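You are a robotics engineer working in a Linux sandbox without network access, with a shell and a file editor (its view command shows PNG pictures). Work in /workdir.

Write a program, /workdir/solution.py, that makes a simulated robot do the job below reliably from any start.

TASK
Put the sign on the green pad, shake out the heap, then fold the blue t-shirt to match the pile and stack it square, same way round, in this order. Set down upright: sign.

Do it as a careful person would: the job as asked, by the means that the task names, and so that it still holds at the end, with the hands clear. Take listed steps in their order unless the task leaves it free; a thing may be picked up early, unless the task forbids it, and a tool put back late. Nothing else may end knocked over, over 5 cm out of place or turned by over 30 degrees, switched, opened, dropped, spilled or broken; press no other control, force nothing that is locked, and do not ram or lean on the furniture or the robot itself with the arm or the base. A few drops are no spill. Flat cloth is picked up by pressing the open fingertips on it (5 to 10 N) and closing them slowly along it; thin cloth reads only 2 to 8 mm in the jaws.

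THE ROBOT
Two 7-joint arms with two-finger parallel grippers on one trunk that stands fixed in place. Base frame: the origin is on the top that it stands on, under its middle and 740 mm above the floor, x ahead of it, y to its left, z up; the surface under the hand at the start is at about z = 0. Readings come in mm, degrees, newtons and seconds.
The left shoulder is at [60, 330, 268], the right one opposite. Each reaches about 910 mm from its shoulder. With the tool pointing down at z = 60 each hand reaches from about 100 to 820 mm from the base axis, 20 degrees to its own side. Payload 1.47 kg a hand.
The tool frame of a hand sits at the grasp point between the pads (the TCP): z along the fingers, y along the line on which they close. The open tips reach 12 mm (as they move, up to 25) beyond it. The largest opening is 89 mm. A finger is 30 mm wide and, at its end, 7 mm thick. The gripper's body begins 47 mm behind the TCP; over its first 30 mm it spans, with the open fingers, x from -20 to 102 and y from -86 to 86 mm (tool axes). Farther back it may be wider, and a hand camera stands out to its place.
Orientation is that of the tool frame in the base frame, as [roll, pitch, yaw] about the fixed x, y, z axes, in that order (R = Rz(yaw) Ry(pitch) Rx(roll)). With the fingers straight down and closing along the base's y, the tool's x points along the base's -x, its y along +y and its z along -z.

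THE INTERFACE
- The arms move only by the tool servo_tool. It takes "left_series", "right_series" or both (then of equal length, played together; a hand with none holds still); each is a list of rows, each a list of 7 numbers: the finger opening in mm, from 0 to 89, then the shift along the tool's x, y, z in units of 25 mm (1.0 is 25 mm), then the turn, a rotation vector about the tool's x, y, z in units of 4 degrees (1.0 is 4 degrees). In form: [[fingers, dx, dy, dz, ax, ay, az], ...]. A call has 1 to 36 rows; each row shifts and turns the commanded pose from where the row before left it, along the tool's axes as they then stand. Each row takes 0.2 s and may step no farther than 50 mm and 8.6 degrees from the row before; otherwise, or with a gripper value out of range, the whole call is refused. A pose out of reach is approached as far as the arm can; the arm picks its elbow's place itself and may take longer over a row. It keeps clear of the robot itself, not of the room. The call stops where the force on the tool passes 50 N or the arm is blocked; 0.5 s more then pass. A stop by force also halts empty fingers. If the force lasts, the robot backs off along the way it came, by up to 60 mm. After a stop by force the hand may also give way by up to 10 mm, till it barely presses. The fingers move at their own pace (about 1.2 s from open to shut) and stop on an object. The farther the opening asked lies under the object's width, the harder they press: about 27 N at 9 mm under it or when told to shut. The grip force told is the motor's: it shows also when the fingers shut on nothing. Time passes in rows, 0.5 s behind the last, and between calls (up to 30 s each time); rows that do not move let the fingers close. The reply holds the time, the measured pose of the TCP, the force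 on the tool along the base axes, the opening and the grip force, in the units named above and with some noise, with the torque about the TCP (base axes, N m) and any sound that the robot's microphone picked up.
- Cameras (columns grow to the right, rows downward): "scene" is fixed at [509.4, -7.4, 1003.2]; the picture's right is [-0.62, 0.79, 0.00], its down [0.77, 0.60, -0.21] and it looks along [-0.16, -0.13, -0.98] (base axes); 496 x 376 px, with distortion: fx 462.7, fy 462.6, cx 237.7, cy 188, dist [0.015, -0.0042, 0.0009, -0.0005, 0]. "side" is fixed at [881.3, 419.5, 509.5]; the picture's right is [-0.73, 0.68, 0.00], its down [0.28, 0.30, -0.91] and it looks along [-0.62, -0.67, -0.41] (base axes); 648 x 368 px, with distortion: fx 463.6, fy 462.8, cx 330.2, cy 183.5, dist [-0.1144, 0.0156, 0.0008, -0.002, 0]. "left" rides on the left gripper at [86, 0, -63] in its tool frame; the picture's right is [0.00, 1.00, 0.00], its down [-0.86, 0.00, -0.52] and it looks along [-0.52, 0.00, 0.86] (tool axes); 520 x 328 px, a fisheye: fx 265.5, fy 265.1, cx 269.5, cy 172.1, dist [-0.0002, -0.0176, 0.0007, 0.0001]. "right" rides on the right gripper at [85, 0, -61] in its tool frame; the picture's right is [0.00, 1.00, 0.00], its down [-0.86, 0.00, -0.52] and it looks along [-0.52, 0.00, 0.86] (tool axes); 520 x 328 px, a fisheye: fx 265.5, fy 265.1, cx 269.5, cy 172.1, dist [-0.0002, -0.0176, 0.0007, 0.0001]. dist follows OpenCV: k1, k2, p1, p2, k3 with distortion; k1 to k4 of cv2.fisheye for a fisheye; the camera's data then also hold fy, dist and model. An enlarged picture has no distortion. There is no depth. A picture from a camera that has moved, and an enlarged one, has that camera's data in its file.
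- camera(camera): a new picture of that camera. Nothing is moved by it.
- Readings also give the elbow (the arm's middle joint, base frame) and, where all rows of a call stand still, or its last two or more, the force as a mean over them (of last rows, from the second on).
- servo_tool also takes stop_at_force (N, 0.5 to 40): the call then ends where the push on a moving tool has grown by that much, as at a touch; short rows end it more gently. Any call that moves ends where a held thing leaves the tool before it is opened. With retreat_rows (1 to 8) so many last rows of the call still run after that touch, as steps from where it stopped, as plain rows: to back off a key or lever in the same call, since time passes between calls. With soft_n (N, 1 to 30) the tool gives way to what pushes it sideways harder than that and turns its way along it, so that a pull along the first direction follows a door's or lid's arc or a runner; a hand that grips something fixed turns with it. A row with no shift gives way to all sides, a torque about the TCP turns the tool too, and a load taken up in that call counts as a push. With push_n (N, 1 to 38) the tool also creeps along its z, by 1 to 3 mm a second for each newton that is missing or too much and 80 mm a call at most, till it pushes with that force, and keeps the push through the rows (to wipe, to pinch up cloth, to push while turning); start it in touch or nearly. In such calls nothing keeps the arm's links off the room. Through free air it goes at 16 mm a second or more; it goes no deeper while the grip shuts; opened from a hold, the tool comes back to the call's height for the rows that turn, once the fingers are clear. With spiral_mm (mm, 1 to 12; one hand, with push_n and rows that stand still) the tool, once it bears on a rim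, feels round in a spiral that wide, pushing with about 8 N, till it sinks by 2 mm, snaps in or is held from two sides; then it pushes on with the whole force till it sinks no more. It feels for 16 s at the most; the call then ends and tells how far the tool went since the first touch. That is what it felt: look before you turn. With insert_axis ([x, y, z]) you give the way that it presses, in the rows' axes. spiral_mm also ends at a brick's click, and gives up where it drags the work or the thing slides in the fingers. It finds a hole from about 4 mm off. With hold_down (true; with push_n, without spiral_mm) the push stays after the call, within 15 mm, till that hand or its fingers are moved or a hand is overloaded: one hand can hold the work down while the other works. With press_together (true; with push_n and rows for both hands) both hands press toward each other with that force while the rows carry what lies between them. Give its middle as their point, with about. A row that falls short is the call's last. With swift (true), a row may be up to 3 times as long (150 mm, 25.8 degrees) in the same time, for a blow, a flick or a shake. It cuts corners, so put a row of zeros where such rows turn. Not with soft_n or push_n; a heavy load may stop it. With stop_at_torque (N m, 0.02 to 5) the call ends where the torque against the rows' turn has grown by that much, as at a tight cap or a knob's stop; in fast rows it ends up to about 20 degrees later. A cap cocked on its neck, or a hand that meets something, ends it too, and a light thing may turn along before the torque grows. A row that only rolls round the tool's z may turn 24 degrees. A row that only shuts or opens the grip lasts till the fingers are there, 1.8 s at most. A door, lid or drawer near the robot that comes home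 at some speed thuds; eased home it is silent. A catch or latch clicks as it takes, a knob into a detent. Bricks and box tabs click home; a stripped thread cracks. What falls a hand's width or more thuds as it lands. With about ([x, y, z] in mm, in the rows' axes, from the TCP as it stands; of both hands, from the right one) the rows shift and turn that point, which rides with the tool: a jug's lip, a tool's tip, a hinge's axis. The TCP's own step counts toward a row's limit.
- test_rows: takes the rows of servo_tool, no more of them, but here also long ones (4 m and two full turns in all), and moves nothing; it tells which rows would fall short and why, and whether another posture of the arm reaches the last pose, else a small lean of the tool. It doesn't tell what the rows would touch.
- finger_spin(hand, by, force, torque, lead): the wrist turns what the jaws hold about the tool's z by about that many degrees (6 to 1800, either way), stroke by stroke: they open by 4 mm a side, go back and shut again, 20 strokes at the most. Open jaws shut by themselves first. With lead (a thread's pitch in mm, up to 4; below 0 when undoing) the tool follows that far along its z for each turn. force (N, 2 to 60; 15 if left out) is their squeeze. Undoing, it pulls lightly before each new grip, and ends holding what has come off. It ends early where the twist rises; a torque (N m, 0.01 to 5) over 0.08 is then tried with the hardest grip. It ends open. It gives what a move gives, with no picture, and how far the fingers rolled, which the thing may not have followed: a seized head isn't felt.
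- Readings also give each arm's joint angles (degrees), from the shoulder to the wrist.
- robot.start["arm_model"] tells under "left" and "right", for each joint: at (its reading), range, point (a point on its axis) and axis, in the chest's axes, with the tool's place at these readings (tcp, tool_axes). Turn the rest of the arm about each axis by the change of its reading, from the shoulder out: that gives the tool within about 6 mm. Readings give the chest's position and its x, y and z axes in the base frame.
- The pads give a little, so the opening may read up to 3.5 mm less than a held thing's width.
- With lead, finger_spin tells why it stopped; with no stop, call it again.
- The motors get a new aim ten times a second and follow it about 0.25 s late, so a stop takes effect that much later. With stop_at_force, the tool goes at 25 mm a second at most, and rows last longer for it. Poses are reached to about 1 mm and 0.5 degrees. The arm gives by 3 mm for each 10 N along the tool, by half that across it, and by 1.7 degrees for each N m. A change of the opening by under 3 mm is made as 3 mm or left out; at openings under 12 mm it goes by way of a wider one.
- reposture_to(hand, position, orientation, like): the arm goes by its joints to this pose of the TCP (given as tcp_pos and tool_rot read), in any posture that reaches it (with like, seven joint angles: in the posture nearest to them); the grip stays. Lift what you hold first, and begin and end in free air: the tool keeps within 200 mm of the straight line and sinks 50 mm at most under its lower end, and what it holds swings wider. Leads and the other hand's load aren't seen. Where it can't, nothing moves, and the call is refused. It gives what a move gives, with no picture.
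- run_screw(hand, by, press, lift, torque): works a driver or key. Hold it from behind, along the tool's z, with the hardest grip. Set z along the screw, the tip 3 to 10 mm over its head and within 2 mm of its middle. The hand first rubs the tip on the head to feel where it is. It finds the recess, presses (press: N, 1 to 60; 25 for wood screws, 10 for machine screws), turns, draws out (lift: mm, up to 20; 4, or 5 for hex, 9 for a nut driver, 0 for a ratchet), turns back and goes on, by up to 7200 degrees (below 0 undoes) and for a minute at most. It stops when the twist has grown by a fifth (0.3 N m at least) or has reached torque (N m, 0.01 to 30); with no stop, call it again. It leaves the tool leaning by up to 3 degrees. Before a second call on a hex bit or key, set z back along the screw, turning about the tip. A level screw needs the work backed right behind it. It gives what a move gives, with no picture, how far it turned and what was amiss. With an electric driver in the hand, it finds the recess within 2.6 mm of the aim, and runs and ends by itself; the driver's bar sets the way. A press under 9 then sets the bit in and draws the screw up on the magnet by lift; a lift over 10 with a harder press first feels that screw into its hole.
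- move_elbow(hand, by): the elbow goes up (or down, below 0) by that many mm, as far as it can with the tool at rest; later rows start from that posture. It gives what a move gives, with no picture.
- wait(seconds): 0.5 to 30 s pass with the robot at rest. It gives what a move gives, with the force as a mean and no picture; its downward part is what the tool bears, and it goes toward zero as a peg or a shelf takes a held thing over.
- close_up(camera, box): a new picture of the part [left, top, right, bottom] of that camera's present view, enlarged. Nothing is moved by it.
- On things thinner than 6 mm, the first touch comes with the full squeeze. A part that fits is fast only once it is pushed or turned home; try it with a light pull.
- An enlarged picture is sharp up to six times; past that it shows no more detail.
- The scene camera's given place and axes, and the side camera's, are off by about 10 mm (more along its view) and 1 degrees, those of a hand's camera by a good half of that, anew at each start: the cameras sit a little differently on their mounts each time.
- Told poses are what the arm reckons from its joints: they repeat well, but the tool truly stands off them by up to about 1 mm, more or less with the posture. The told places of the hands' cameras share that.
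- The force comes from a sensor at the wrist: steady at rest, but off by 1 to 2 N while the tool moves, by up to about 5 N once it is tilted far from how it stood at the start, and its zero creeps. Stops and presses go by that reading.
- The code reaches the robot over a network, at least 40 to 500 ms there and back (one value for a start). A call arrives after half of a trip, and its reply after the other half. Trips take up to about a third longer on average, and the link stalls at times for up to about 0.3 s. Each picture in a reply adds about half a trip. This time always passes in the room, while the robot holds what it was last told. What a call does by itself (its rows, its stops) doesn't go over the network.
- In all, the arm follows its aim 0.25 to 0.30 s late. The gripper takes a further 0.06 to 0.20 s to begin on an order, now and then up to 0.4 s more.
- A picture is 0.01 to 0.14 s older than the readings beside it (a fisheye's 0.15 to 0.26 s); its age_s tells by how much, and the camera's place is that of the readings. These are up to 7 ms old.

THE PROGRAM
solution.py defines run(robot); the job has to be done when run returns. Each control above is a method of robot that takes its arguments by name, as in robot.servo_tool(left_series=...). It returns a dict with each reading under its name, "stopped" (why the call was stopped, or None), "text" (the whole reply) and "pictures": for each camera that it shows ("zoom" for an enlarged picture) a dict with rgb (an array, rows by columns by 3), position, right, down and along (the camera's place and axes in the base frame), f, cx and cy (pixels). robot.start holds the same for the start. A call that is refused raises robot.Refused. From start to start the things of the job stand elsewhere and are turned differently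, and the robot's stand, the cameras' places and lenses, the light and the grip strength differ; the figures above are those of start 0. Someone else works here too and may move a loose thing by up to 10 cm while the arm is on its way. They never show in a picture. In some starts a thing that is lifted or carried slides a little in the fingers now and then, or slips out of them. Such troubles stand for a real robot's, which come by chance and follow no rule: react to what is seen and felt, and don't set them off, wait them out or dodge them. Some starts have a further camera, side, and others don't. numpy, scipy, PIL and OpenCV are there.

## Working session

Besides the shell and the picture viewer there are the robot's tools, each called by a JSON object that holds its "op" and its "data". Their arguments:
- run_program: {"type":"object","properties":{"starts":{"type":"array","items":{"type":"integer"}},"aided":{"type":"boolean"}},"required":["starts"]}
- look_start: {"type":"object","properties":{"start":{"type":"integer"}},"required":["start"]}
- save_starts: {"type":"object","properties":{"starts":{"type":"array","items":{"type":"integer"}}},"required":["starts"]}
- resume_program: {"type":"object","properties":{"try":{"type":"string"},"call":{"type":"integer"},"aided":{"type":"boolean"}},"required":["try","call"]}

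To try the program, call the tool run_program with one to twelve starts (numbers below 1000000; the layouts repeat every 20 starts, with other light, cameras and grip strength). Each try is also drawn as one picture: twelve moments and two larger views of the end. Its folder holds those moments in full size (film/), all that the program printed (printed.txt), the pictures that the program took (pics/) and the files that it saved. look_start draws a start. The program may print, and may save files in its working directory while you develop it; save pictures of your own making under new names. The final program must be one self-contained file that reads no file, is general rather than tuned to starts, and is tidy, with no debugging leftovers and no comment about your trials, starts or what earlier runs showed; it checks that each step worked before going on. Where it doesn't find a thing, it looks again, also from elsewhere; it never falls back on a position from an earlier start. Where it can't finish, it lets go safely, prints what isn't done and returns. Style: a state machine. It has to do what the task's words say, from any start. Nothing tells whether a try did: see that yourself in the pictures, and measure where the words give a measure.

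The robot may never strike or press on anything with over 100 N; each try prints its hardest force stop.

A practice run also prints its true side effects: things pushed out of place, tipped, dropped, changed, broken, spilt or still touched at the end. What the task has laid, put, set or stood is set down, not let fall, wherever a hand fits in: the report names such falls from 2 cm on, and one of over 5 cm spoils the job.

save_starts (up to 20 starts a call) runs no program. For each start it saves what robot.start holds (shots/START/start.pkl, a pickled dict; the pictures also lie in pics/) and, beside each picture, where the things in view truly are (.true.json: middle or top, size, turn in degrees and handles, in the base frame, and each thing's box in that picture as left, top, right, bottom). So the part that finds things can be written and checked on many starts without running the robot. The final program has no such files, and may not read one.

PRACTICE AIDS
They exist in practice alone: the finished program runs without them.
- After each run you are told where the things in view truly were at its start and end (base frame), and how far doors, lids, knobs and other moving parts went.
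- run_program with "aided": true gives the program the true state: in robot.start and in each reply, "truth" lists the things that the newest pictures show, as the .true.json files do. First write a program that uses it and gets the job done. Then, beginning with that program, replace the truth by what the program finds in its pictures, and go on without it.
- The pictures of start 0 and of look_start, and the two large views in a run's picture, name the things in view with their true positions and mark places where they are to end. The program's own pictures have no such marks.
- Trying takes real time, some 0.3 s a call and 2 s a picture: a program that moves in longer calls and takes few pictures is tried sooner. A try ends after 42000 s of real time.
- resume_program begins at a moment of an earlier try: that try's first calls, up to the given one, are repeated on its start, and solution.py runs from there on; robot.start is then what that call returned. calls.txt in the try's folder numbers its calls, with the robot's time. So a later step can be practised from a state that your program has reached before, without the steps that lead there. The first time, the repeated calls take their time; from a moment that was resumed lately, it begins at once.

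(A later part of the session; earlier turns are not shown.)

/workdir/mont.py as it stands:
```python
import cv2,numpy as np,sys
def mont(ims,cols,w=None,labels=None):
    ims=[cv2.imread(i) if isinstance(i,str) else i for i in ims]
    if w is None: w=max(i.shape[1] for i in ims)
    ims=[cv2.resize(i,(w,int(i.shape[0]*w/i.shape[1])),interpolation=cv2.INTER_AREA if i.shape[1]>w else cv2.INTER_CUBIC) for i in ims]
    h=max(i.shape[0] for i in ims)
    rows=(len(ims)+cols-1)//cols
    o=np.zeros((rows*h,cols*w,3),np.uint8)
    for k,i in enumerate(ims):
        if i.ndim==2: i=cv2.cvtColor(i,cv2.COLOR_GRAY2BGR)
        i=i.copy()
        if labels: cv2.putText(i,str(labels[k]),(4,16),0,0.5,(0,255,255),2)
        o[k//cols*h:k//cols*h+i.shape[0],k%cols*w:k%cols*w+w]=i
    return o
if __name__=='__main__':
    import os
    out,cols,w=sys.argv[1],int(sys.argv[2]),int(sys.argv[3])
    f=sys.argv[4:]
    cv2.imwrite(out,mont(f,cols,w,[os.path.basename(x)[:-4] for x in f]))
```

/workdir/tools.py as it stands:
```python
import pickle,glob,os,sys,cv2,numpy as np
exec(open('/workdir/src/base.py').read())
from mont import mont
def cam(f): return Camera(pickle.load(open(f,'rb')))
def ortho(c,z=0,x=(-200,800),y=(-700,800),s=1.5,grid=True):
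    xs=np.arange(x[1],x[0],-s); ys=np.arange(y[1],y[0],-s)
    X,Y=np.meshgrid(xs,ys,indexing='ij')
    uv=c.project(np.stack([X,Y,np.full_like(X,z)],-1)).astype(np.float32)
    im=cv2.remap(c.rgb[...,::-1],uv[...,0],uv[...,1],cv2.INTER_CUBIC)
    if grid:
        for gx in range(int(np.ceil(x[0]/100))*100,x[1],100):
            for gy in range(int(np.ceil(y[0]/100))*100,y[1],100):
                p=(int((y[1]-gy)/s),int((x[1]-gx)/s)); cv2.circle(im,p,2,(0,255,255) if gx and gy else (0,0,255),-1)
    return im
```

{"op": "run_program", "data": {"starts": [0,1,2,3,4,5], "aided": true}}

```text
start 0: the program crashed; ended at 87 s after 41 calls; force stops 0; side effects: none; picture: runs/006_start0/film.png
truly, at the start (base frame, mm): sign middle [574.0, -145.0, 20.0], turned 106.0 degrees; green pad top [589.0, -345.0, 6.0], turned 88.0 degrees; blue tour t-shirt middle [386.0, 15.0, 41.0], its own corners (two of the hem, then the upper outer ends) [[481.0, 28.0, 9.0], [378.0, -7.0, 1.0], [472.0, 122.0, 8.0], [461.0, -49.0, 1.0]], the middle of its top edge [280.0, 50.0, 4.0], 12% lying open; folded tour t-shirt middle [376.0, -416.0, 35.0], turned 89.0 degrees; folded tour t-shirt middle [371.0, -406.0, 15.0], turned 87.0 degrees; shirt board middle [411.0, -411.0, 3.0], turned 88.0 degrees
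truly, at the end (base frame, mm): sign middle [574.0, -145.0, 20.0], turned 106.0 degrees; green pad top [589.0, -345.0, 6.0], turned 88.0 degrees; blue tour t-shirt middle [418.0, 67.0, 12.0], its own corners (two of the hem, then the upper outer ends) [[185.0, -148.0, 2.0], [189.0, 303.0, 1.0], [458.0, 373.0, 1.0], [464.0, -214.0, 10.0]], the middle of its top edge [478.0, 87.0, 2.0], 51% lying open; masking tape roll middle [-80.0, 230.0, 10.0], turned 90.0 degrees; folded tour t-shirt middle [371.0, -406.0, 15.0], turned 87.0 degrees; folded tour t-shirt middle [376.0, -416.0, 35.0], turned 89.0 degrees; copper wire spool middle [-95.0, 440.0, 25.0], turned 110.0 degrees; shirt board middle [411.0, -411.0, 3.0], turned 88.0 degrees
Traceback (most recent call last):
  File "solution.py", line 333, in run
    pinch({"left": (c[i], vec(-1, 1)), "right": (c[1 - i], vec(-1, -1))})
    ~~~~~^^^^^^^^^^^^^^^^^^^^^^^^^^^^^^^^^^^^^^^^^^^^^^^^^^^^^^^^^^^^^^^^
  File "solution.py", line 257, in pinch
    release(list(bad)); pinch(bad, over, 1)
                        ~~~~~^^^^^^^^^^^^^^
  File "solution.py", line 256, in pinch
    if again: raise TimeoutError
              ^^^^^^^^^^^^^^^^^^
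TimeoutError

start 1: the program crashed; ended at 96 s after 41 calls; force stops 1, the hardest at 224 N; side effects: bt shirt is still touched; picture: runs/006_start1/film.png
truly, at the start (base frame, mm): sign middle [573.0, -158.0, 20.0], turned 68.0 degrees; green pad top [585.0, -348.0, 6.0], turned 90.0 degrees; blue tour t-shirt middle [386.0, 15.0, 41.0], its own corners (two of the hem, then the upper outer ends) [[481.0, 28.0, 9.0], [378.0, -7.0, 1.0], [472.0, 122.0, 8.0], [461.0, -49.0, 1.0]], the middle of its top edge [280.0, 50.0, 4.0], 12% lying open; folded tour t-shirt middle [375.0, -426.0, 35.0], turned 91.0 degrees; folded tour t-shirt middle [369.0, -418.0, 15.0], turned 89.0 degrees; shirt board middle [410.0, -420.0, 3.0], turned 90.0 degrees
truly, at the end (base frame, mm): sign middle [573.0, -158.0, 20.0], turned 68.0 degrees; green pad top [586.0, -351.0, 6.0], turned 90.0 degrees; blue tour t-shirt middle [415.0, 86.0, 8.0], its own corners (two of the hem, then the upper outer ends) [[542.0, -262.0, 2.0], [271.0, 32.0, 37.0], [551.0, 454.0, 29.0], [260.0, -60.0, 1.0]], the middle of its top edge [303.0, 261.0, 2.0], 49% lying open; shirt board middle [410.0, -422.0, 3.0], turned 90.0 degrees; folded tour t-shirt middle [368.0, -422.0, 15.0], turned 86.0 degrees; folded tour t-shirt middle [373.0, -432.0, 35.0], turned 89.0 degrees; address label middle [407.0, 90.0, -305.0], turned 90.0 degrees; label feeder middle [369.0, 90.0, -342.0], turned 90.0 degrees; brown shipping carton back wall middle [330.0, -110.0, -369.0], turned to 178.0 degrees (shut 90.0, open 0.0); masking tape roll middle [-80.0, 230.0, 10.0], turned 90.0 degrees; brown shipping carton left bottom flap middle [413.0, -280.0, -372.0], turned to 0.0 degrees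 (shut 90.0, open 0.0); patch plug middle [352.0, -616.0, 11.0], turned 90.0 degrees; brown shipping carton back bottom flap middle [416.0, -110.0, -369.0], turned to 0.0 degrees (shut 90.0, open 0.0)
truly, parts that move: brown shipping carton back bottom flap turns from 90 (shut) to 0 (open) degrees: 0 at the start, 0 to 0 on the way, 0 at the end; brown shipping carton back wall turns from 90 (shut) to 0 (open) degrees: 178 at the start, 178 to 178 on the way, 178 at the end; brown shipping carton left bottom flap turns from 90 (shut) to 0 (open) degrees: 0 at the start, 0 to 0 on the way, 0 at the end; brown shipping carton left wall turns from 90 (shut) to 0 (open) degrees: 2 at the start, 2 to 2 on the way, 2 at the end
Traceback (most recent call last):
  File "solution.py", line 333, in run
    pinch({"left": (c[i], vec(-1, 1)), "right": (c[1 - i], vec(-1, -1))})
    ~~~~~^^^^^^^^^^^^^^^^^^^^^^^^^^^^^^^^^^^^^^^^^^^^^^^^^^^^^^^^^^^^^^^^
  File "solution.py", line 257, in pinch
    release(list(bad)); pinch(bad, over, 1)
                        ~~~~~^^^^^^^^^^^^^^
  File "solution.py", line 256, in pinch
    if again: raise TimeoutError
              ^^^^^^^^^^^^^^^^^^
TimeoutError

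start 2: the program crashed; ended at 54 s after 28 calls; force stops 0; side effects: bt shirt on the floor; picture: runs/006_start2/film.png
truly, at the start (base frame, mm): sign middle [587.0, -161.0, 20.0], turned 78.0 degrees; green pad top [585.0, -348.0, 6.0], turned 90.0 degrees; blue tour t-shirt middle [374.0, 45.0, 41.0], its own corners (two of the hem, then the upper outer ends) [[279.0, 32.0, 9.0], [382.0, 67.0, 1.0], [288.0, -62.0, 8.0], [299.0, 109.0, 1.0]], the middle of its top edge [480.0, 11.0, 4.0], 12% lying open; folded tour t-shirt middle [375.0, -426.0, 35.0], turned 91.0 degrees; folded tour t-shirt middle [369.0, -418.0, 15.0], turned 89.0 degrees; shirt board middle [410.0, -420.0, 3.0], turned 90.0 degrees
truly, at the end (base frame, mm): sign middle [587.0, -161.0, 20.0], turned 78.0 degrees; green pad top [585.0, -348.0, 6.0], turned 90.0 degrees; blue tour t-shirt middle [564.0, 588.0, -716.0], its own corners (two of the hem, then the upper outer ends) [[515.0, 658.0, -713.0], [376.0, 568.0, -734.0], [612.0, 481.0, -739.0], [451.0, 711.0, -739.0]], the middle of its top edge [589.0, 621.0, -738.0], 22% lying open; folded tour t-shirt middle [375.0, -426.0, 35.0], turned 91.0 degrees; folded tour t-shirt middle [369.0, -418.0, 15.0], turned 89.0 degrees; shirt board middle [410.0, -420.0, 3.0], turned 90.0 degrees
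truly, parts that move: brown shipping carton back wall turns from 90 (shut) to 0 (open) degrees: 178 at the start, 178 to 178 on the way, 178 at the end; brown shipping carton back top flap turns from 90 (shut) to 0 (open) degrees: 0 at the start, 0 to 0 on the way, 0 at the end
Traceback (most recent call last):
  File "solution.py", line 316, in run
    pinch({o: (c[3], vec(1, 0))})
    ~~~~~^^^^^^^^^^^^^^^^^^^^^^^^
  File "solution.py", line 257, in pinch
    release(list(bad)); pinch(bad, over, 1)
                        ~~~~~^^^^^^^^^^^^^^
  File "solution.py", line 256, in pinch
    if again: raise TimeoutError
              ^^^^^^^^^^^^^^^^^^
TimeoutError

start 3: the program ran to its end; ended at 117 s after 56 calls; force stops 1, the hardest at 81 N; side effects: none; picture: runs/006_start3/film.png
truly, at the start (base frame, mm): sign middle [600.0, -146.0, 20.0], turned 58.0 degrees; green pad top [585.0, -348.0, 6.0], turned 90.0 degrees; blue tour t-shirt middle [374.0, 45.0, 41.0], its own corners (two of the hem, then the upper outer ends) [[279.0, 32.0, 9.0], [382.0, 67.0, 1.0], [288.0, -62.0, 8.0], [299.0, 109.0, 1.0]], the middle of its top edge [480.0, 11.0, 4.0], 12% lying open; folded tour t-shirt middle [375.0, -426.0, 35.0], turned 91.0 degrees; folded tour t-shirt middle [369.0, -418.0, 15.0], turned 89.0 degrees; shirt board middle [410.0, -420.0, 3.0], turned 90.0 degrees
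truly, at the end (base frame, mm): sign middle [605.0, -137.0, 20.0], turned 55.0 degrees; green pad top [585.0, -348.0, 6.0], turned 90.0 degrees; blue tour t-shirt middle [428.0, 138.0, 9.0], its own corners (two of the hem, then the upper outer ends) [[643.0, 377.0, 22.0], [229.0, 375.0, 1.0], [228.0, -26.0, 1.0], [644.0, 21.0, 1.0]], the middle of its top edge [404.0, -19.0, 2.0], 61% lying open
truly, parts that move: brown shipping carton left wall turns from 90 (shut) to 0 (open) degrees: 2 at the start, 2 to 2 on the way, 2 at the end; brown shipping carton left bottom flap turns from 90 (shut) to 0 (open) degrees: 0 at the start, 0 to 0 on the way, 0 at the end

start 4: the program ran to its end; ended at 87 s after 43 calls; force stops 0; side effects: bt shirt is still touched; picture: runs/006_start4/film.png
truly, at the start (base frame, mm): sign middle [597.0, -136.0, 20.0], turned 98.0 degrees; green pad top [585.0, -336.0, 6.0], turned 91.0 degrees; blue tour t-shirt middle [386.0, 15.0, 41.0], its own corners (two of the hem, then the upper outer ends) [[481.0, 28.0, 9.0], [378.0, -7.0, 1.0], [472.0, 122.0, 8.0], [461.0, -49.0, 1.0]], the middle of its top edge [280.0, 49.0, 4.0], 12% lying open; folded tour t-shirt middle [376.0, -417.0, 35.0], turned 92.0 degrees; folded tour t-shirt middle [370.0, -411.0, 15.0], turned 90.0 degrees; shirt board middle [411.0, -411.0, 3.0], turned 91.0 degrees; patch plug middle [352.0, -616.0, 11.0], turned 90.0 degrees; patch plug middle [352.0, -656.0, 11.0], turned 90.0 degrees; patch plug middle [352.0, -688.0, 11.0], turned 90.0 degrees; patch lead middle [253.0, -637.0, 7.0]
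truly, at the end (base frame, mm): sign middle [597.0, -136.0, 20.0], turned 98.0 degrees; green pad top [585.0, -336.0, 6.0], turned 91.0 degrees; blue tour t-shirt middle [420.0, -99.0, 29.0], its own corners (two of the hem, then the upper outer ends) [[320.0, 67.0, 15.0], [420.0, 78.0, 2.0], [458.0, 143.0, 27.0], [315.0, -191.0, 16.0]], the middle of its top edge [378.0, -102.0, 21.0], 27% lying open; folded tour t-shirt middle [370.0, -411.0, 15.0], turned 90.0 degrees; shirt board middle [411.0, -411.0, 3.0], turned 91.0 degrees; folded tour t-shirt middle [370.0, -442.0, 35.0], turned 89.0 degrees; patch plug middle [352.0, -616.0, 11.0], turned 90.0 degrees; patch plug middle [352.0, -656.0, 11.0], turned 90.0 degrees; patch lead middle [253.0, -637.0, 7.0]; patch plug middle [352.0, -688.0, 11.0], turned 90.0 degrees; power plug middle [133.0, -616.0, 9.0], turned 90.0 degrees; patch lead tray middle [288.0, -708.0, 5.0], turned 90.0 degrees; patch plug middle [352.0, -728.0, 11.0], turned 90.0 degrees; patch lead middle [253.0, -709.0, 7.0]
truly, parts that move: brown shipping carton back bottom flap turns from 90 (shut) to 0 (open) degrees: 0 at the start, 0 to 0 on the way, 0 at the end; brown shipping carton back wall turns from 90 (shut) to 0 (open) degrees: 178 at the start, 178 to 178 on the way, 178 at the end; brown shipping carton front bottom flap turns from 90 (shut) to 0 (open) degrees: 0 at the start, 0 to 0 on the way, 0 at the end

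start 5: the program ran to its end; ended at 91 s after 41 calls; force stops 0; side effects: none; picture: runs/006_start5/film.png
truly, at the start (base frame, mm): sign middle [577.0, -153.0, 20.0], turned 113.0 degrees; green pad top [585.0, -348.0, 6.0], turned 90.0 degrees; blue tour t-shirt middle [386.0, 15.0, 41.0], its own corners (two of the hem, then the upper outer ends) [[481.0, 28.0, 9.0], [378.0, -7.0, 1.0], [472.0, 122.0, 8.0], [461.0, -49.0, 1.0]], the middle of its top edge [280.0, 49.0, 4.0], 12% lying open; patch lead middle [253.0, -637.0, 7.0]; patch plug middle [352.0, -656.0, 11.0], turned 90.0 degrees; patch plug middle [352.0, -688.0, 11.0], turned 90.0 degrees; patch lead middle [253.0, -709.0, 7.0]; patch plug middle [352.0, -616.0, 11.0], turned 90.0 degrees; patch lead tray middle [288.0, -708.0, 5.0], turned 90.0 degrees; patch plug middle [352.0, -728.0, 11.0], turned 90.0 degrees; patch plug middle [352.0, -760.0, 11.0], turned 90.0 degrees; patch lead middle [253.0, -781.0, 7.0]; power plug middle [133.0, -656.0, 9.0], turned 90.0 degrees; patch plug middle [352.0, -800.0, 11.0], turned 90.0 degrees; power plug middle [133.0, -688.0, 9.0], turned 90.0 degrees; power plug middle [133.0, -616.0, 9.0], turned 90.0 degrees
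truly, at the end (base frame, mm): sign middle [576.0, -153.0, 20.0], turned 113.0 degrees; green pad top [585.0, -348.0, 6.0], turned 90.0 degrees; blue tour t-shirt middle [321.0, 136.0, 9.0], its own corners (two of the hem, then the upper outer ends) [[598.0, -112.0, 15.0], [616.0, 348.0, 10.0], [221.0, 482.0, 16.0], [227.0, -157.0, 4.0]], the middle of its top edge [338.0, 157.0, 12.0], 61% lying open
```

```bash
cd /workdir; cut -c1-215 runs/006_start3/log.txt | sed 's/\.0//g'; ls runs/006_start3/raw | tr '\n' ' '
cat >> tools.py <<'E'
def sheet(run,pat,out='v/a.jpg',cols=3,w=600):
    fs=[f for f in sorted(glob.glob(f'/workdir/runs/{run}/raw/*.pkl')) if any(p in os.path.basename(f) for p in pat) and '000_' not in f]
    cv2.imwrite(out,mont([np.ascontiguousarray(cam(f).rgb[...,::-1]) for f in fs],cols,w,[os.path.basename(f)[:-4] for f in fs]))
E
python3 -c "
from tools import *
sheet('006_start3',['side'])"
```

```text
   truth [[279, 32, 9], [382, 67, 1], [288, -62, 8], [299, 109, 1]] neck [480, 11, 4] c [374, 45, 41] open 0.12
[at] real 35 t=6.2 n=3  | r [306, -47, 6, 51, 0, 0] F[0.2, 0.2, 1.2] w49.9
[pinched] real 524 t=14.3 n=4  | r [308, -46, 6, 51, 0, 0] F[0.1, -0.7, 6.5] w3.9
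[hung] real 750 t=20 n=5  | l [380, 480, 420, -60, 10, -80] F[1.6, -0.5, 1.6] w88.9 | r [424, -56, 1017, 37, 92, 69] F[-0.1, 0.4, -1.3] w3.6
   truth [[455, 22, 311], [454, -103, 549], [415, -54, 995], [510, -66, 357]] neck [344, -63, 655] c [441, -47, 643] open 07
   length 709 0
[laid] real 1035 t=26.7 n=8  | l [383, 204, 480, -21, 23, -9] F[-0.2, 0, 0] w88.9 | r [422, -312, 279, 3, 0, 0] F[-0.1, 0.6, -0.5] w3.6
   truth [[399, 221, 2], [487, 24, 12], [396, -305, 286], [503, 204, 1]] neck [394, -99, 2] c [430, -39, 62] open 0.24
[at] real 1148 t=29.8 n=12  | l [399, 191, 6, -90, 0, 0] F[0.1, -0.1, 0.7] w49.9
[pinched] real 1306 t=33.6 n=13  | l [401, 190, 5, -90, 0, 0] F[1, -0.5, 6.1] w8.3
[diagonal] real 1599 t=38.7 n=14  | l [482, 429, 677, 13, 37, 9] F[-0.7, -4.4, -1.4] w7.5 | r [480, -206, 681, 17, 38, 12] F[-0.1, 4.7, 0.2] w3.6
   truth [[470, 412, 655], [480, 217, 422], [455, -204, 673], [496, 441, 540]] neck [512, 119, 485] c [495, 189, 628] open 0.15
[diag laid] real 1828 t=44.2 n=17 stopped in row 13 (left hand): the force on the tool passed its limit  | l [326, 434, 8, 24, 2, 0] F[-1.8, -3.5, 7.3] w7.5 | r [329, -202, 5, 29, 2, 1] F[0.2, 3.4, 1.8] w3.1
   truth [[309, 410, 11], [525, 217, 2], [305, -203, 13], [399, 422, 1]] neck [509, 109, 8] c [377, 192, 14] open 0.31
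   truth [[327, 471, 8], [525, 200, 2], [300, -207, 11], [405, 398, 1]] neck [514, 90, 3] c [377, 170, 14] open 0.34
[at] real 2266 t=53.4 n=24  | l [374, 393, 7, 0, 0, -1] F[0.2, -4.8, 14.3] w52.5
[pinched] real 2467 t=57.6 n=25  | l [374, 397, 13, 0, 0, 0] F[0.1, 0.4, 6] w6
[sleeves] real 2615 t=60.6 n=26  | l [481, 442, 761, 15, 52, 14] F[-0.6, -8.5, -0.9] w5.7 | r [480, -224, 757, 14, 52, 13] F[-0.2, 8.1, -0.1] w3.6
[stretched] real 2681 t=62.1 n=27 stopped in row 4 (right hand): the force on the tool changed by as muc | l [482, 442, 761, 15, 52, 14] F[-0.2, -8.4, -0.8] w5.7 | r [481, -225, 757, 14, 52, 13] F[-0.2, 8.3, -0.5] w
   span 666.8661995122893
   truth [[464, 383, 364], [477, -57, 368], [459, -212, 747], [484, 459, 649]] neck [498, 118, 578] c [482, 146, 638] open 0.11
[sl laid] real 3000 t=70.1 n=31  | l [479, 443, 69, 15, 0, 0] F[0.4, -4.5, -0.1] w4.7 | r [482, -215, 72, 14, 0, 1] F[-0.3, 4.6, 0.1] w3.1
   truth [[245, 399, 5], [231, -43, 2], [462, -231, 8], [511, 418, 1]] neck [416, 85, 2] c [439, 114, 14] open 0.47
[at] real 3098 t=80.5 n=37  | l [263, 377, 5, -45, -1, 0] F[0.1, 0, 0.1] w49.9 | r [256, -19, 7, 44, 0, 0] F[-0.1, 0, 0.2] w50.4
[pinched] real 3259 t=85 n=38  | l [263, 377, 3, -45, -1, 0] F[-1, -1.4, 6.6] w3.9 | r [258, -16, 3, 44, 0, 1] F[1, 0.8, 5.7] w3.9
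[hem] real 3398 t=88 n=39  | l [448, 308, 879, -3, 76, -4] F[-0.2, -3.5, -0.2] w3.9 | r [452, -82, 878, 32, 68, 42] F[0, 3.3, -0.7] w3.6
[stretched] real 3447 t=89.6 n=40 stopped in row 5 (left hand): the force on the tool changed by as much | l [449, 311, 879, -4, 76, -5] F[0, -4.7, -0.6] w3.9 | r [450, -92, 879, 33, 67, 42] F[-0.1, 4.9, -0.6] w3.
   span 403.1847592700703
   truth [[442, 311, 850], [444, -86, 842], [440, -85, 391], [436, 312, 399]] neck [461, 85, 293] c [467, 92, 600] open 08
[turned] real 3668 t=96.4 n=44  | l [610, 9, 599, -30, 38, -23] F[-5.8, -0.7, -1.3] w3.9 | r [217, -53, 596, 60, 5, 9] F[5.9, 0.4, -0.4] w3.6
   truth [[593, 22, 580], [196, -79, 582], [214, -22, 95], [643, -3, 105]] neck [412, -26, 2] c [415, -37, 305] open 09
[flat] real 3803 t=101 n=46  left hand out of reach, approached as far as the arm can: row 10 (row 10: the arm would meet the other arm; short by 14 mm and 1 degrees) | l [622, 370, 88, 4, 1, -1] F[-7.2, -0.3,
   truth [[593, 372, 88], [227, 288, 73], [228, -26, 1], [644, 21, 1]] neck [404, -19, 2] c [426, 137, 19] open 0.58
   truth [[643, 377, 22], [229, 375, 1], [228, -26, 1], [644, 21, 1]] neck [404, -19, 2] c [428, 138, 9] open 0.61
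   truth [[643, 377, 22], [229, 375, 1], [228, -26, 1], [644, 21, 1]] neck [404, -19, 2] c [428, 138, 9] open 0.61
[end] real 3903 t=112.6 n=56  | l [252, 600, 451, 50, 0, 0] F[0.1, 0, 0.1] w44.7 | r [252, -601, 448, -50, 0, 0] F[0.3, 0, 0] w44.7
000_left.pkl 000_right.pkl 000_scene.pkl 000_side.pkl 001_scene.pkl 006_side.pkl 007_left.pkl 009_scene.pkl 010_left.pkl 011_side.pkl 015_side.pkl 016_scene.pkl 018_side.pkl 019_scene.pkl 022_scene.pkl 023_left.pkl 029_side.pkl 030_scene.pkl 034_left.pkl 035_right.pkl 036_side.pkl 042_side.pkl 043_scene.pkl 045_side.pkl 047_side.pkl 048_scene.pkl 051_left.pkl 052_right.pkl 053_side.pkl 055_scene.pkl 
```

View /workdir/v/a.jpg

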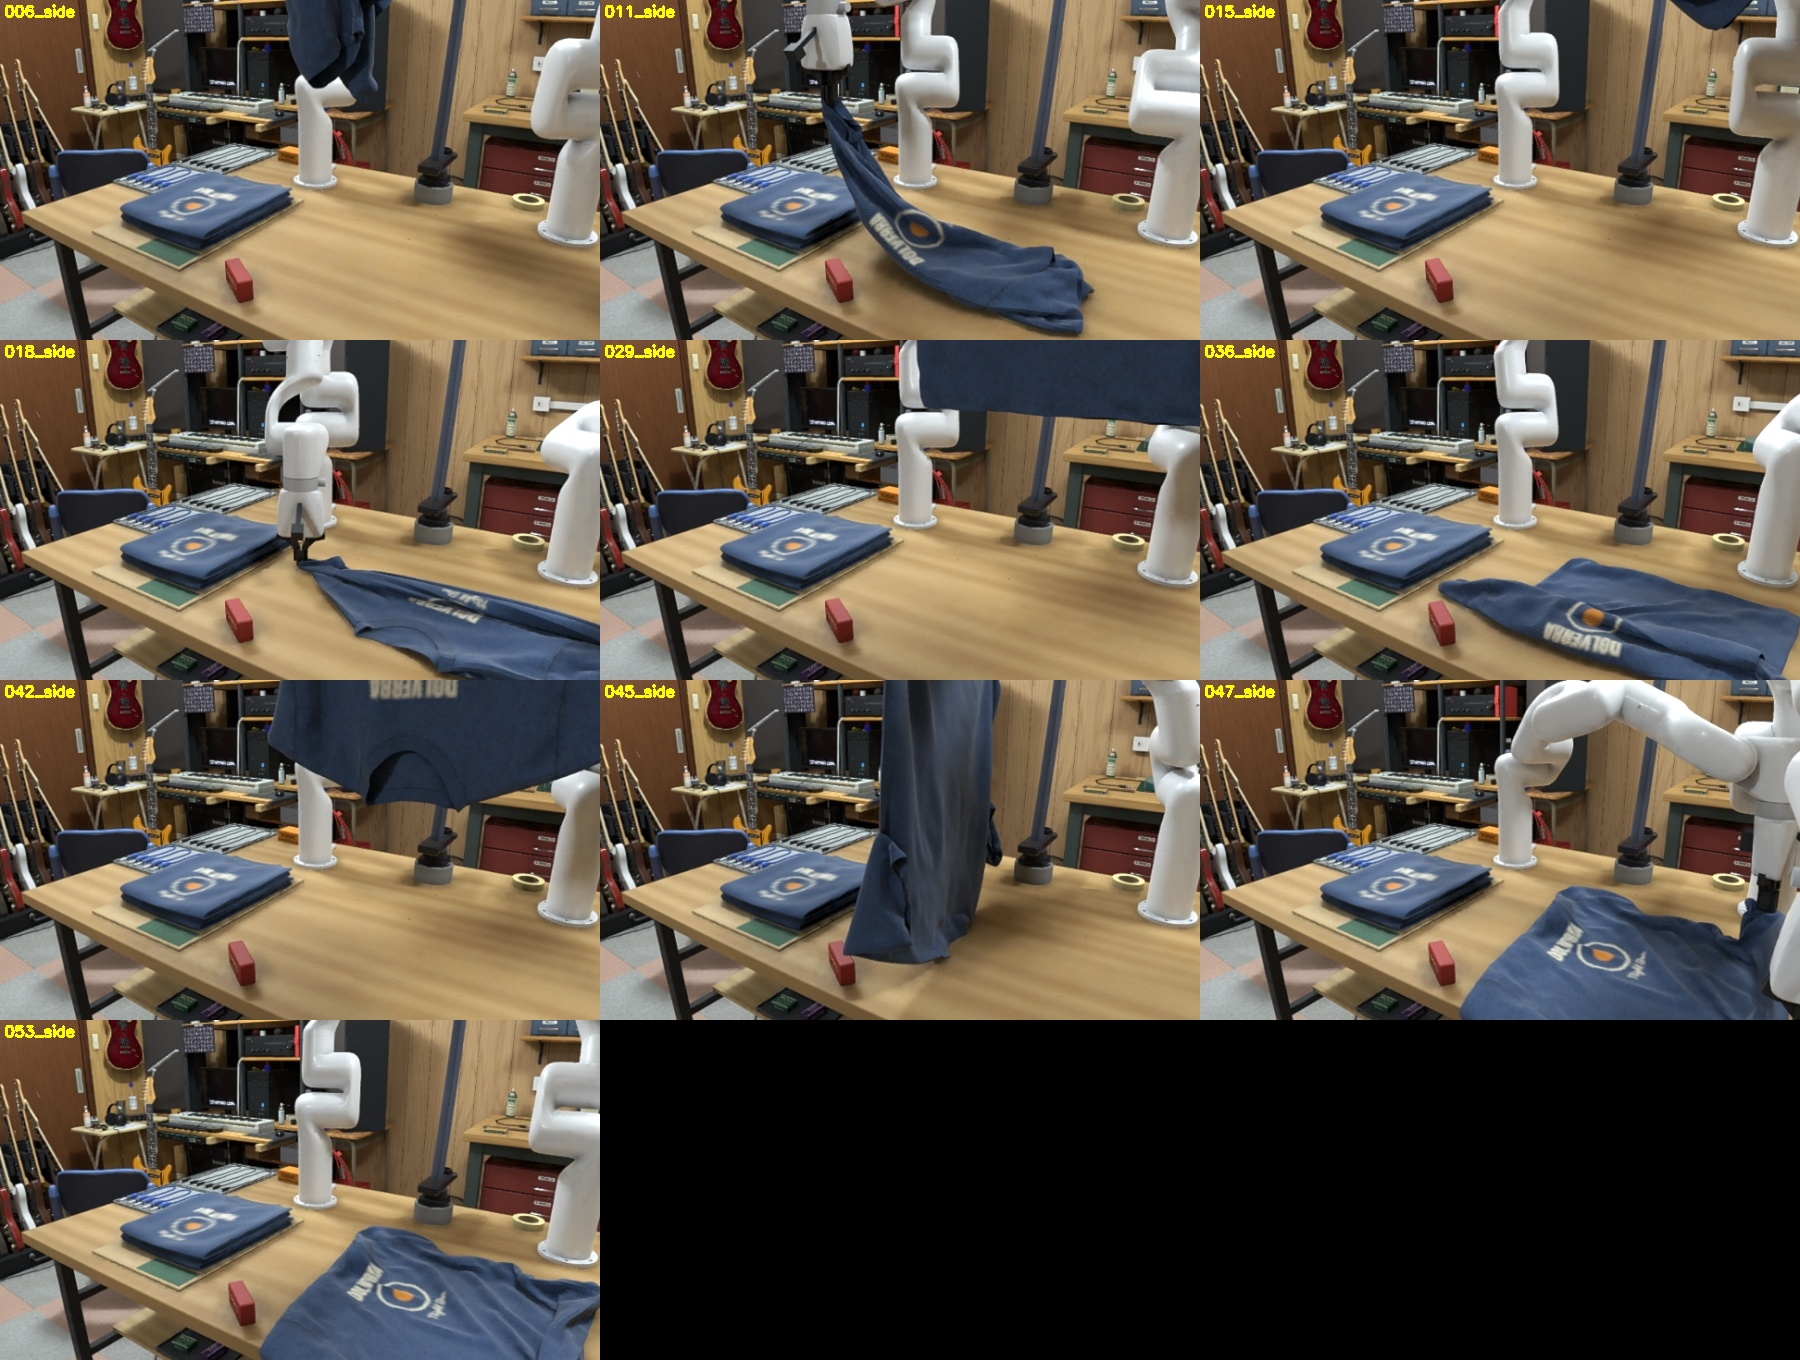

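```bash
cd /workdir; for s in 0 1 2 4 5; do echo == $s; grep -E "truth|length|span|pinched|stopped" runs/006_start$s/log.txt | sed -E 's/\.0([],])/\1/g; s/real [0-9]+ //; s/F\[[^]]*\]//g; s/ c \[[^]]*\]//; s/, /,/g; s/   truth/T/' | cut -c1-130; ls runs/006_start$s/raw | grep -E "left|right" | tr '\n' ' '; done; python3 - <<'E'
from tools import *
ims=[];lab=[]
for s in (0,3,5):
    for f in sorted(glob.glob(f'runs/006_start{s}/raw/*.pkl')):
        b=os.path.basename(f)
        if ('left' in b or 'right' in b) and int(b[:3])>20:
            ims.append(ortho(cam(f),5,(0,750),(-400,600),1.6)); lab.append(f'{s} {b}')
cv2.imwrite('v/a.jpg',mont(ims,3,620,lab))
E
```

```text
== 0
T [[481,28,9],[378,-7,1],[472,122,8],[461,-49,1]] neck [280,50,4] open 0.12
[pinched] t=10.3 n=4  | l [458,111,5,-39,0,0]  w5.3
T [[397,-7,269],[435,107,512],[419,59,1020],[358,99,330]] neck [495,43,649] open 0.06
   length 751.0 0
T [[411,-126,11],[362,142,5],[423,431,321],[318,-31,1]] neck [382,303,10] open 0.26
[pinched] t=29.8 n=13  | r [413,-104,3,0,0,0]  w4.1
T [[482,-227,678],[515,44,376],[482,449,682],[479,-34,204]] neck [477,317,337] open 0.15
T [[201,-240,66],[430,60,17],[201,445,71],[513,-19,1]] neck [450,333,2] open 0.55
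T [[221,-271,8],[430,60,17],[201,444,71],[513,-19,1]] neck [450,333,2] open 0.56
[pinched] t=52.1 n=25  | r [490,-17,4,90,0,0]  w4.8
[stretched] t=56.5 n=27 stopped in row 4 (left hand): the force on the tool changed by as much | l [482,440,760,15,52,13]  w4.8 | 
   span 670.0009857902761
T [[474,-159,317],[453,303,313],[481,441,763],[486,-210,749]] neck [492,97,624] open 0.1
T [[185,-148,2],[189,303,1],[458,373,1],[464,-214,10]] neck [478,87,2] open 0.51
[pinched] t=78.5 n=38  left hand out of reach,approached as far as the arm can: row 7 (row 7: joint 2,4 at its end (1 is at the sh
[pinched] t=86.4 n=41  left hand out of reach,approached as far as the arm can: row 7 (row 7: joint 2,4 at its end (1 is at the sh
000_left.pkl 000_right.pkl 007_right.pkl 010_right.pkl 023_right.pkl 034_left.pkl 035_right.pkl == 1
T [[481,28,9],[378,-7,1],[472,122,8],[461,-49,1]] neck [280,50,4] open 0.12
[pinched] t=10.5 n=4  | l [454,105,6,51,0,0]  w4.3
T [[358,110,269],[464,66,510],[407,62,1040],[396,129,346]] neck [522,73,687] open 0.07
   length 751.0 0
T [[397,44,1],[409,117,36],[448,434,322],[451,1,1]] neck [411,222,54] open 0.22
[pinched] t=31.6 n=13  | r [400,75,14,90,1,0]  w9.7
T [[490,-253,493],[481,65,360],[499,426,701],[505,-238,494]] neck [517,101,518] open 0.16
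[diag laid] t=40.5 n=17 stopped in row 11 (right hand): the held thing left the tool; the comm | l [367,479,124,26,0,1]  w2.8 | r 
T [[511,364,10],[564,312,6],[396,484,122],[503,341,18]] neck [473,450,13] open 0.23
T [[511,364,10],[564,312,6],[396,484,122],[503,341,18]] neck [473,450,13] open 0.23
[pinched] t=56.1 n=25  | r [474,343,10,0,10,16]  w7.1
[stretched] t=62.6 n=27 stopped in row 11 (left hand): the force on the tool changed by as muc | l [480,486,760,16,52,15]  w3.2 | 
   span 747.7903818491537
T [[520,-242,778],[433,23,461],[493,469,781],[493,-82,339]] neck [502,276,448] open 0.15
[sl laid] t=69.9 n=31 stopped in row 16 (left hand): the force on the tool passed its limit  | l [539,483,3,20,1,0]  w3.2 | r [518
T [[532,-268,9],[260,34,32],[562,460,29],[253,-74,1]] neck [310,275,2] open 0.5
[pinched] t=87.2 n=38  | l [285,14,6,-45,0,0]  w8.0 | r [552,-245,0,45,0,0]  w0.0
[pinched] t=96.0 n=41  | r [561,-239,-1,-45,0,0]  w0.0
000_left.pkl 000_right.pkl 007_right.pkl 010_right.pkl 023_right.pkl 034_left.pkl 035_right.pkl == 2
T [[279,32,9],[382,67,1],[288,-62,8],[299,109,1]] neck [480,11,4] open 0.12
[pinched] t=9.5 n=4  | r [303,-51,6,-39,0,0]  w4.8
T [[333,-74,278],[465,-82,510],[424,-56,1013],[448,-122,370]] neck [360,-33,711] open 0.06
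   length 742.0 0
T [[359,114,2],[510,66,17],[416,-311,313],[506,187,1]] neck [433,-149,9] open 0.24
[pinched] t=27.2 n=13  | l [360,92,5,0,0,0]  w4.1
T [[426,443,337],[420,87,328],[474,-210,678],[513,433,459]] neck [531,120,543] open 0.17
[diag laid] t=34.5 n=17 stopped in row 6 (right hand): the held thing left the tool; the comma | l [545,471,348,16,0,0]  w4.1 | r 
T [[445,465,20],[590,481,12],[655,475,-189],[496,533,121]] neck [577,585,26] open 0.08
T [[515,658,-713],[376,568,-734],[612,481,-739],[451,711,-739]] neck [589,621,-738] open 0.22
[pinched] t=45.4 n=25  | l [428,710,-10,90,0,0]  w0.0
[pinched] t=53.5 n=28  | l [417,711,-10,0,0,0]  w0.0
000_left.pkl 000_right.pkl 007_left.pkl 010_left.pkl 023_left.pkl == 4
T [[481,28,9],[378,-7,1],[472,122,8],[461,-49,1]] neck [280,49,4] open 0.12
[hung] t=12.9 n=4 stopped in row 5 (left hand): the held thing left the tool; the comman | l [398,30,519,-13,32,-24]  w0.0 | r [29
T [[489,32,7],[387,10,1],[468,130,8],[468,-49,1]] neck [278,40,3] open 0.12
   length 1019.0 1
T [[489,32,7],[387,10,1],[468,130,8],[468,-49,1]] neck [278,40,3] open 0.12
[pinched] t=25.8 n=12  | r [386,41,20,90,0,0]  w4.8
T [[517,-120,683],[464,11,718],[347,-43,664],[431,-172,647]] neck [364,-44,654] open 0.1
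   length 373.0 3
T [[506,-6,21],[461,39,43],[326,16,1],[405,-132,1]] neck [347,11,3] open 0.2
[pinched] t=47.7 n=23  | l [409,-160,26,-90,1,-2]  w12.5
T [[527,6,626],[461,124,835],[388,45,822],[384,65,652]] neck [417,15,809] open 0.08
   length 394.0 0
T [[403,217,9],[332,371,2],[299,290,10],[432,68,1]] neck [302,274,5] open 0.23
[pinched] t=70.7 n=34  | r [404,249,13,90,0,0]  w6.4
T [[458,-51,602],[420,-54,508],[342,-34,604],[455,-93,830]] neck [422,-51,832] open 0.09
   length 512.0 1
T [[320,67,15],[420,78,2],[458,143,27],[315,-191,16]] neck [378,-102,21] open 0.27
000_left.pkl 000_right.pkl 006_right.pkl 009_right.pkl 017_left.pkl 020_left.pkl 028_right.pkl 031_right.pkl 039_left.pkl 042_left.pkl == 5
T [[481,28,9],[378,-7,1],[472,122,8],[461,-49,1]] neck [280,49,4] open 0.12
[pinched] t=14.0 n=4  | l [459,111,4,-39,0,0]  w6.5
T [[401,-58,278],[437,84,512],[418,61,1021],[403,93,328]] neck [475,-7,655] open 0.06
   length 742.0 0
T [[453,-102,7],[347,152,5],[422,433,313],[326,-11,1]] neck [378,320,7] open 0.24
[pinched] t=34.8 n=13  | r [454,-79,4,0,0,0]  w5.6
T [[489,-223,681],[507,29,379],[480,447,683],[454,-29,197]] neck [472,319,334] open 0.13
T [[207,-233,69],[415,41,17],[200,441,72],[491,-21,1]] neck [433,325,2] open 0.54
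T [[213,-262,8],[415,41,17],[200,441,72],[491,-21,1]] neck [433,325,2] open 0.55
[pinched] t=62.0 n=25  | r [469,-21,5,90,0,0]  w4.3
[stretched] t=66.6 n=27 stopped in row 4 (right hand): the force on the tool changed by as muc | l [483,441,759,15,52,14]  w4.9 | 
   span 664.7737234769221
T [[480,-156,316],[454,302,311],[478,438,764],[494,-217,749]] neck [494,96,628] open 0.1
T [[619,-127,14],[595,345,10],[230,450,61],[237,-214,44]] neck [325,117,8] open 0.59
T [[598,-112,15],[616,348,10],[221,482,16],[227,-157,4]] neck [338,157,12] open 0.61
T [[598,-112,15],[616,348,10],[221,482,16],[227,-157,4]] neck [338,157,12] open 0.61
000_left.pkl 000_right.pkl 007_right.pkl 010_right.pkl 023_right.pkl 036_left.pkl 037_right.pkl 
```

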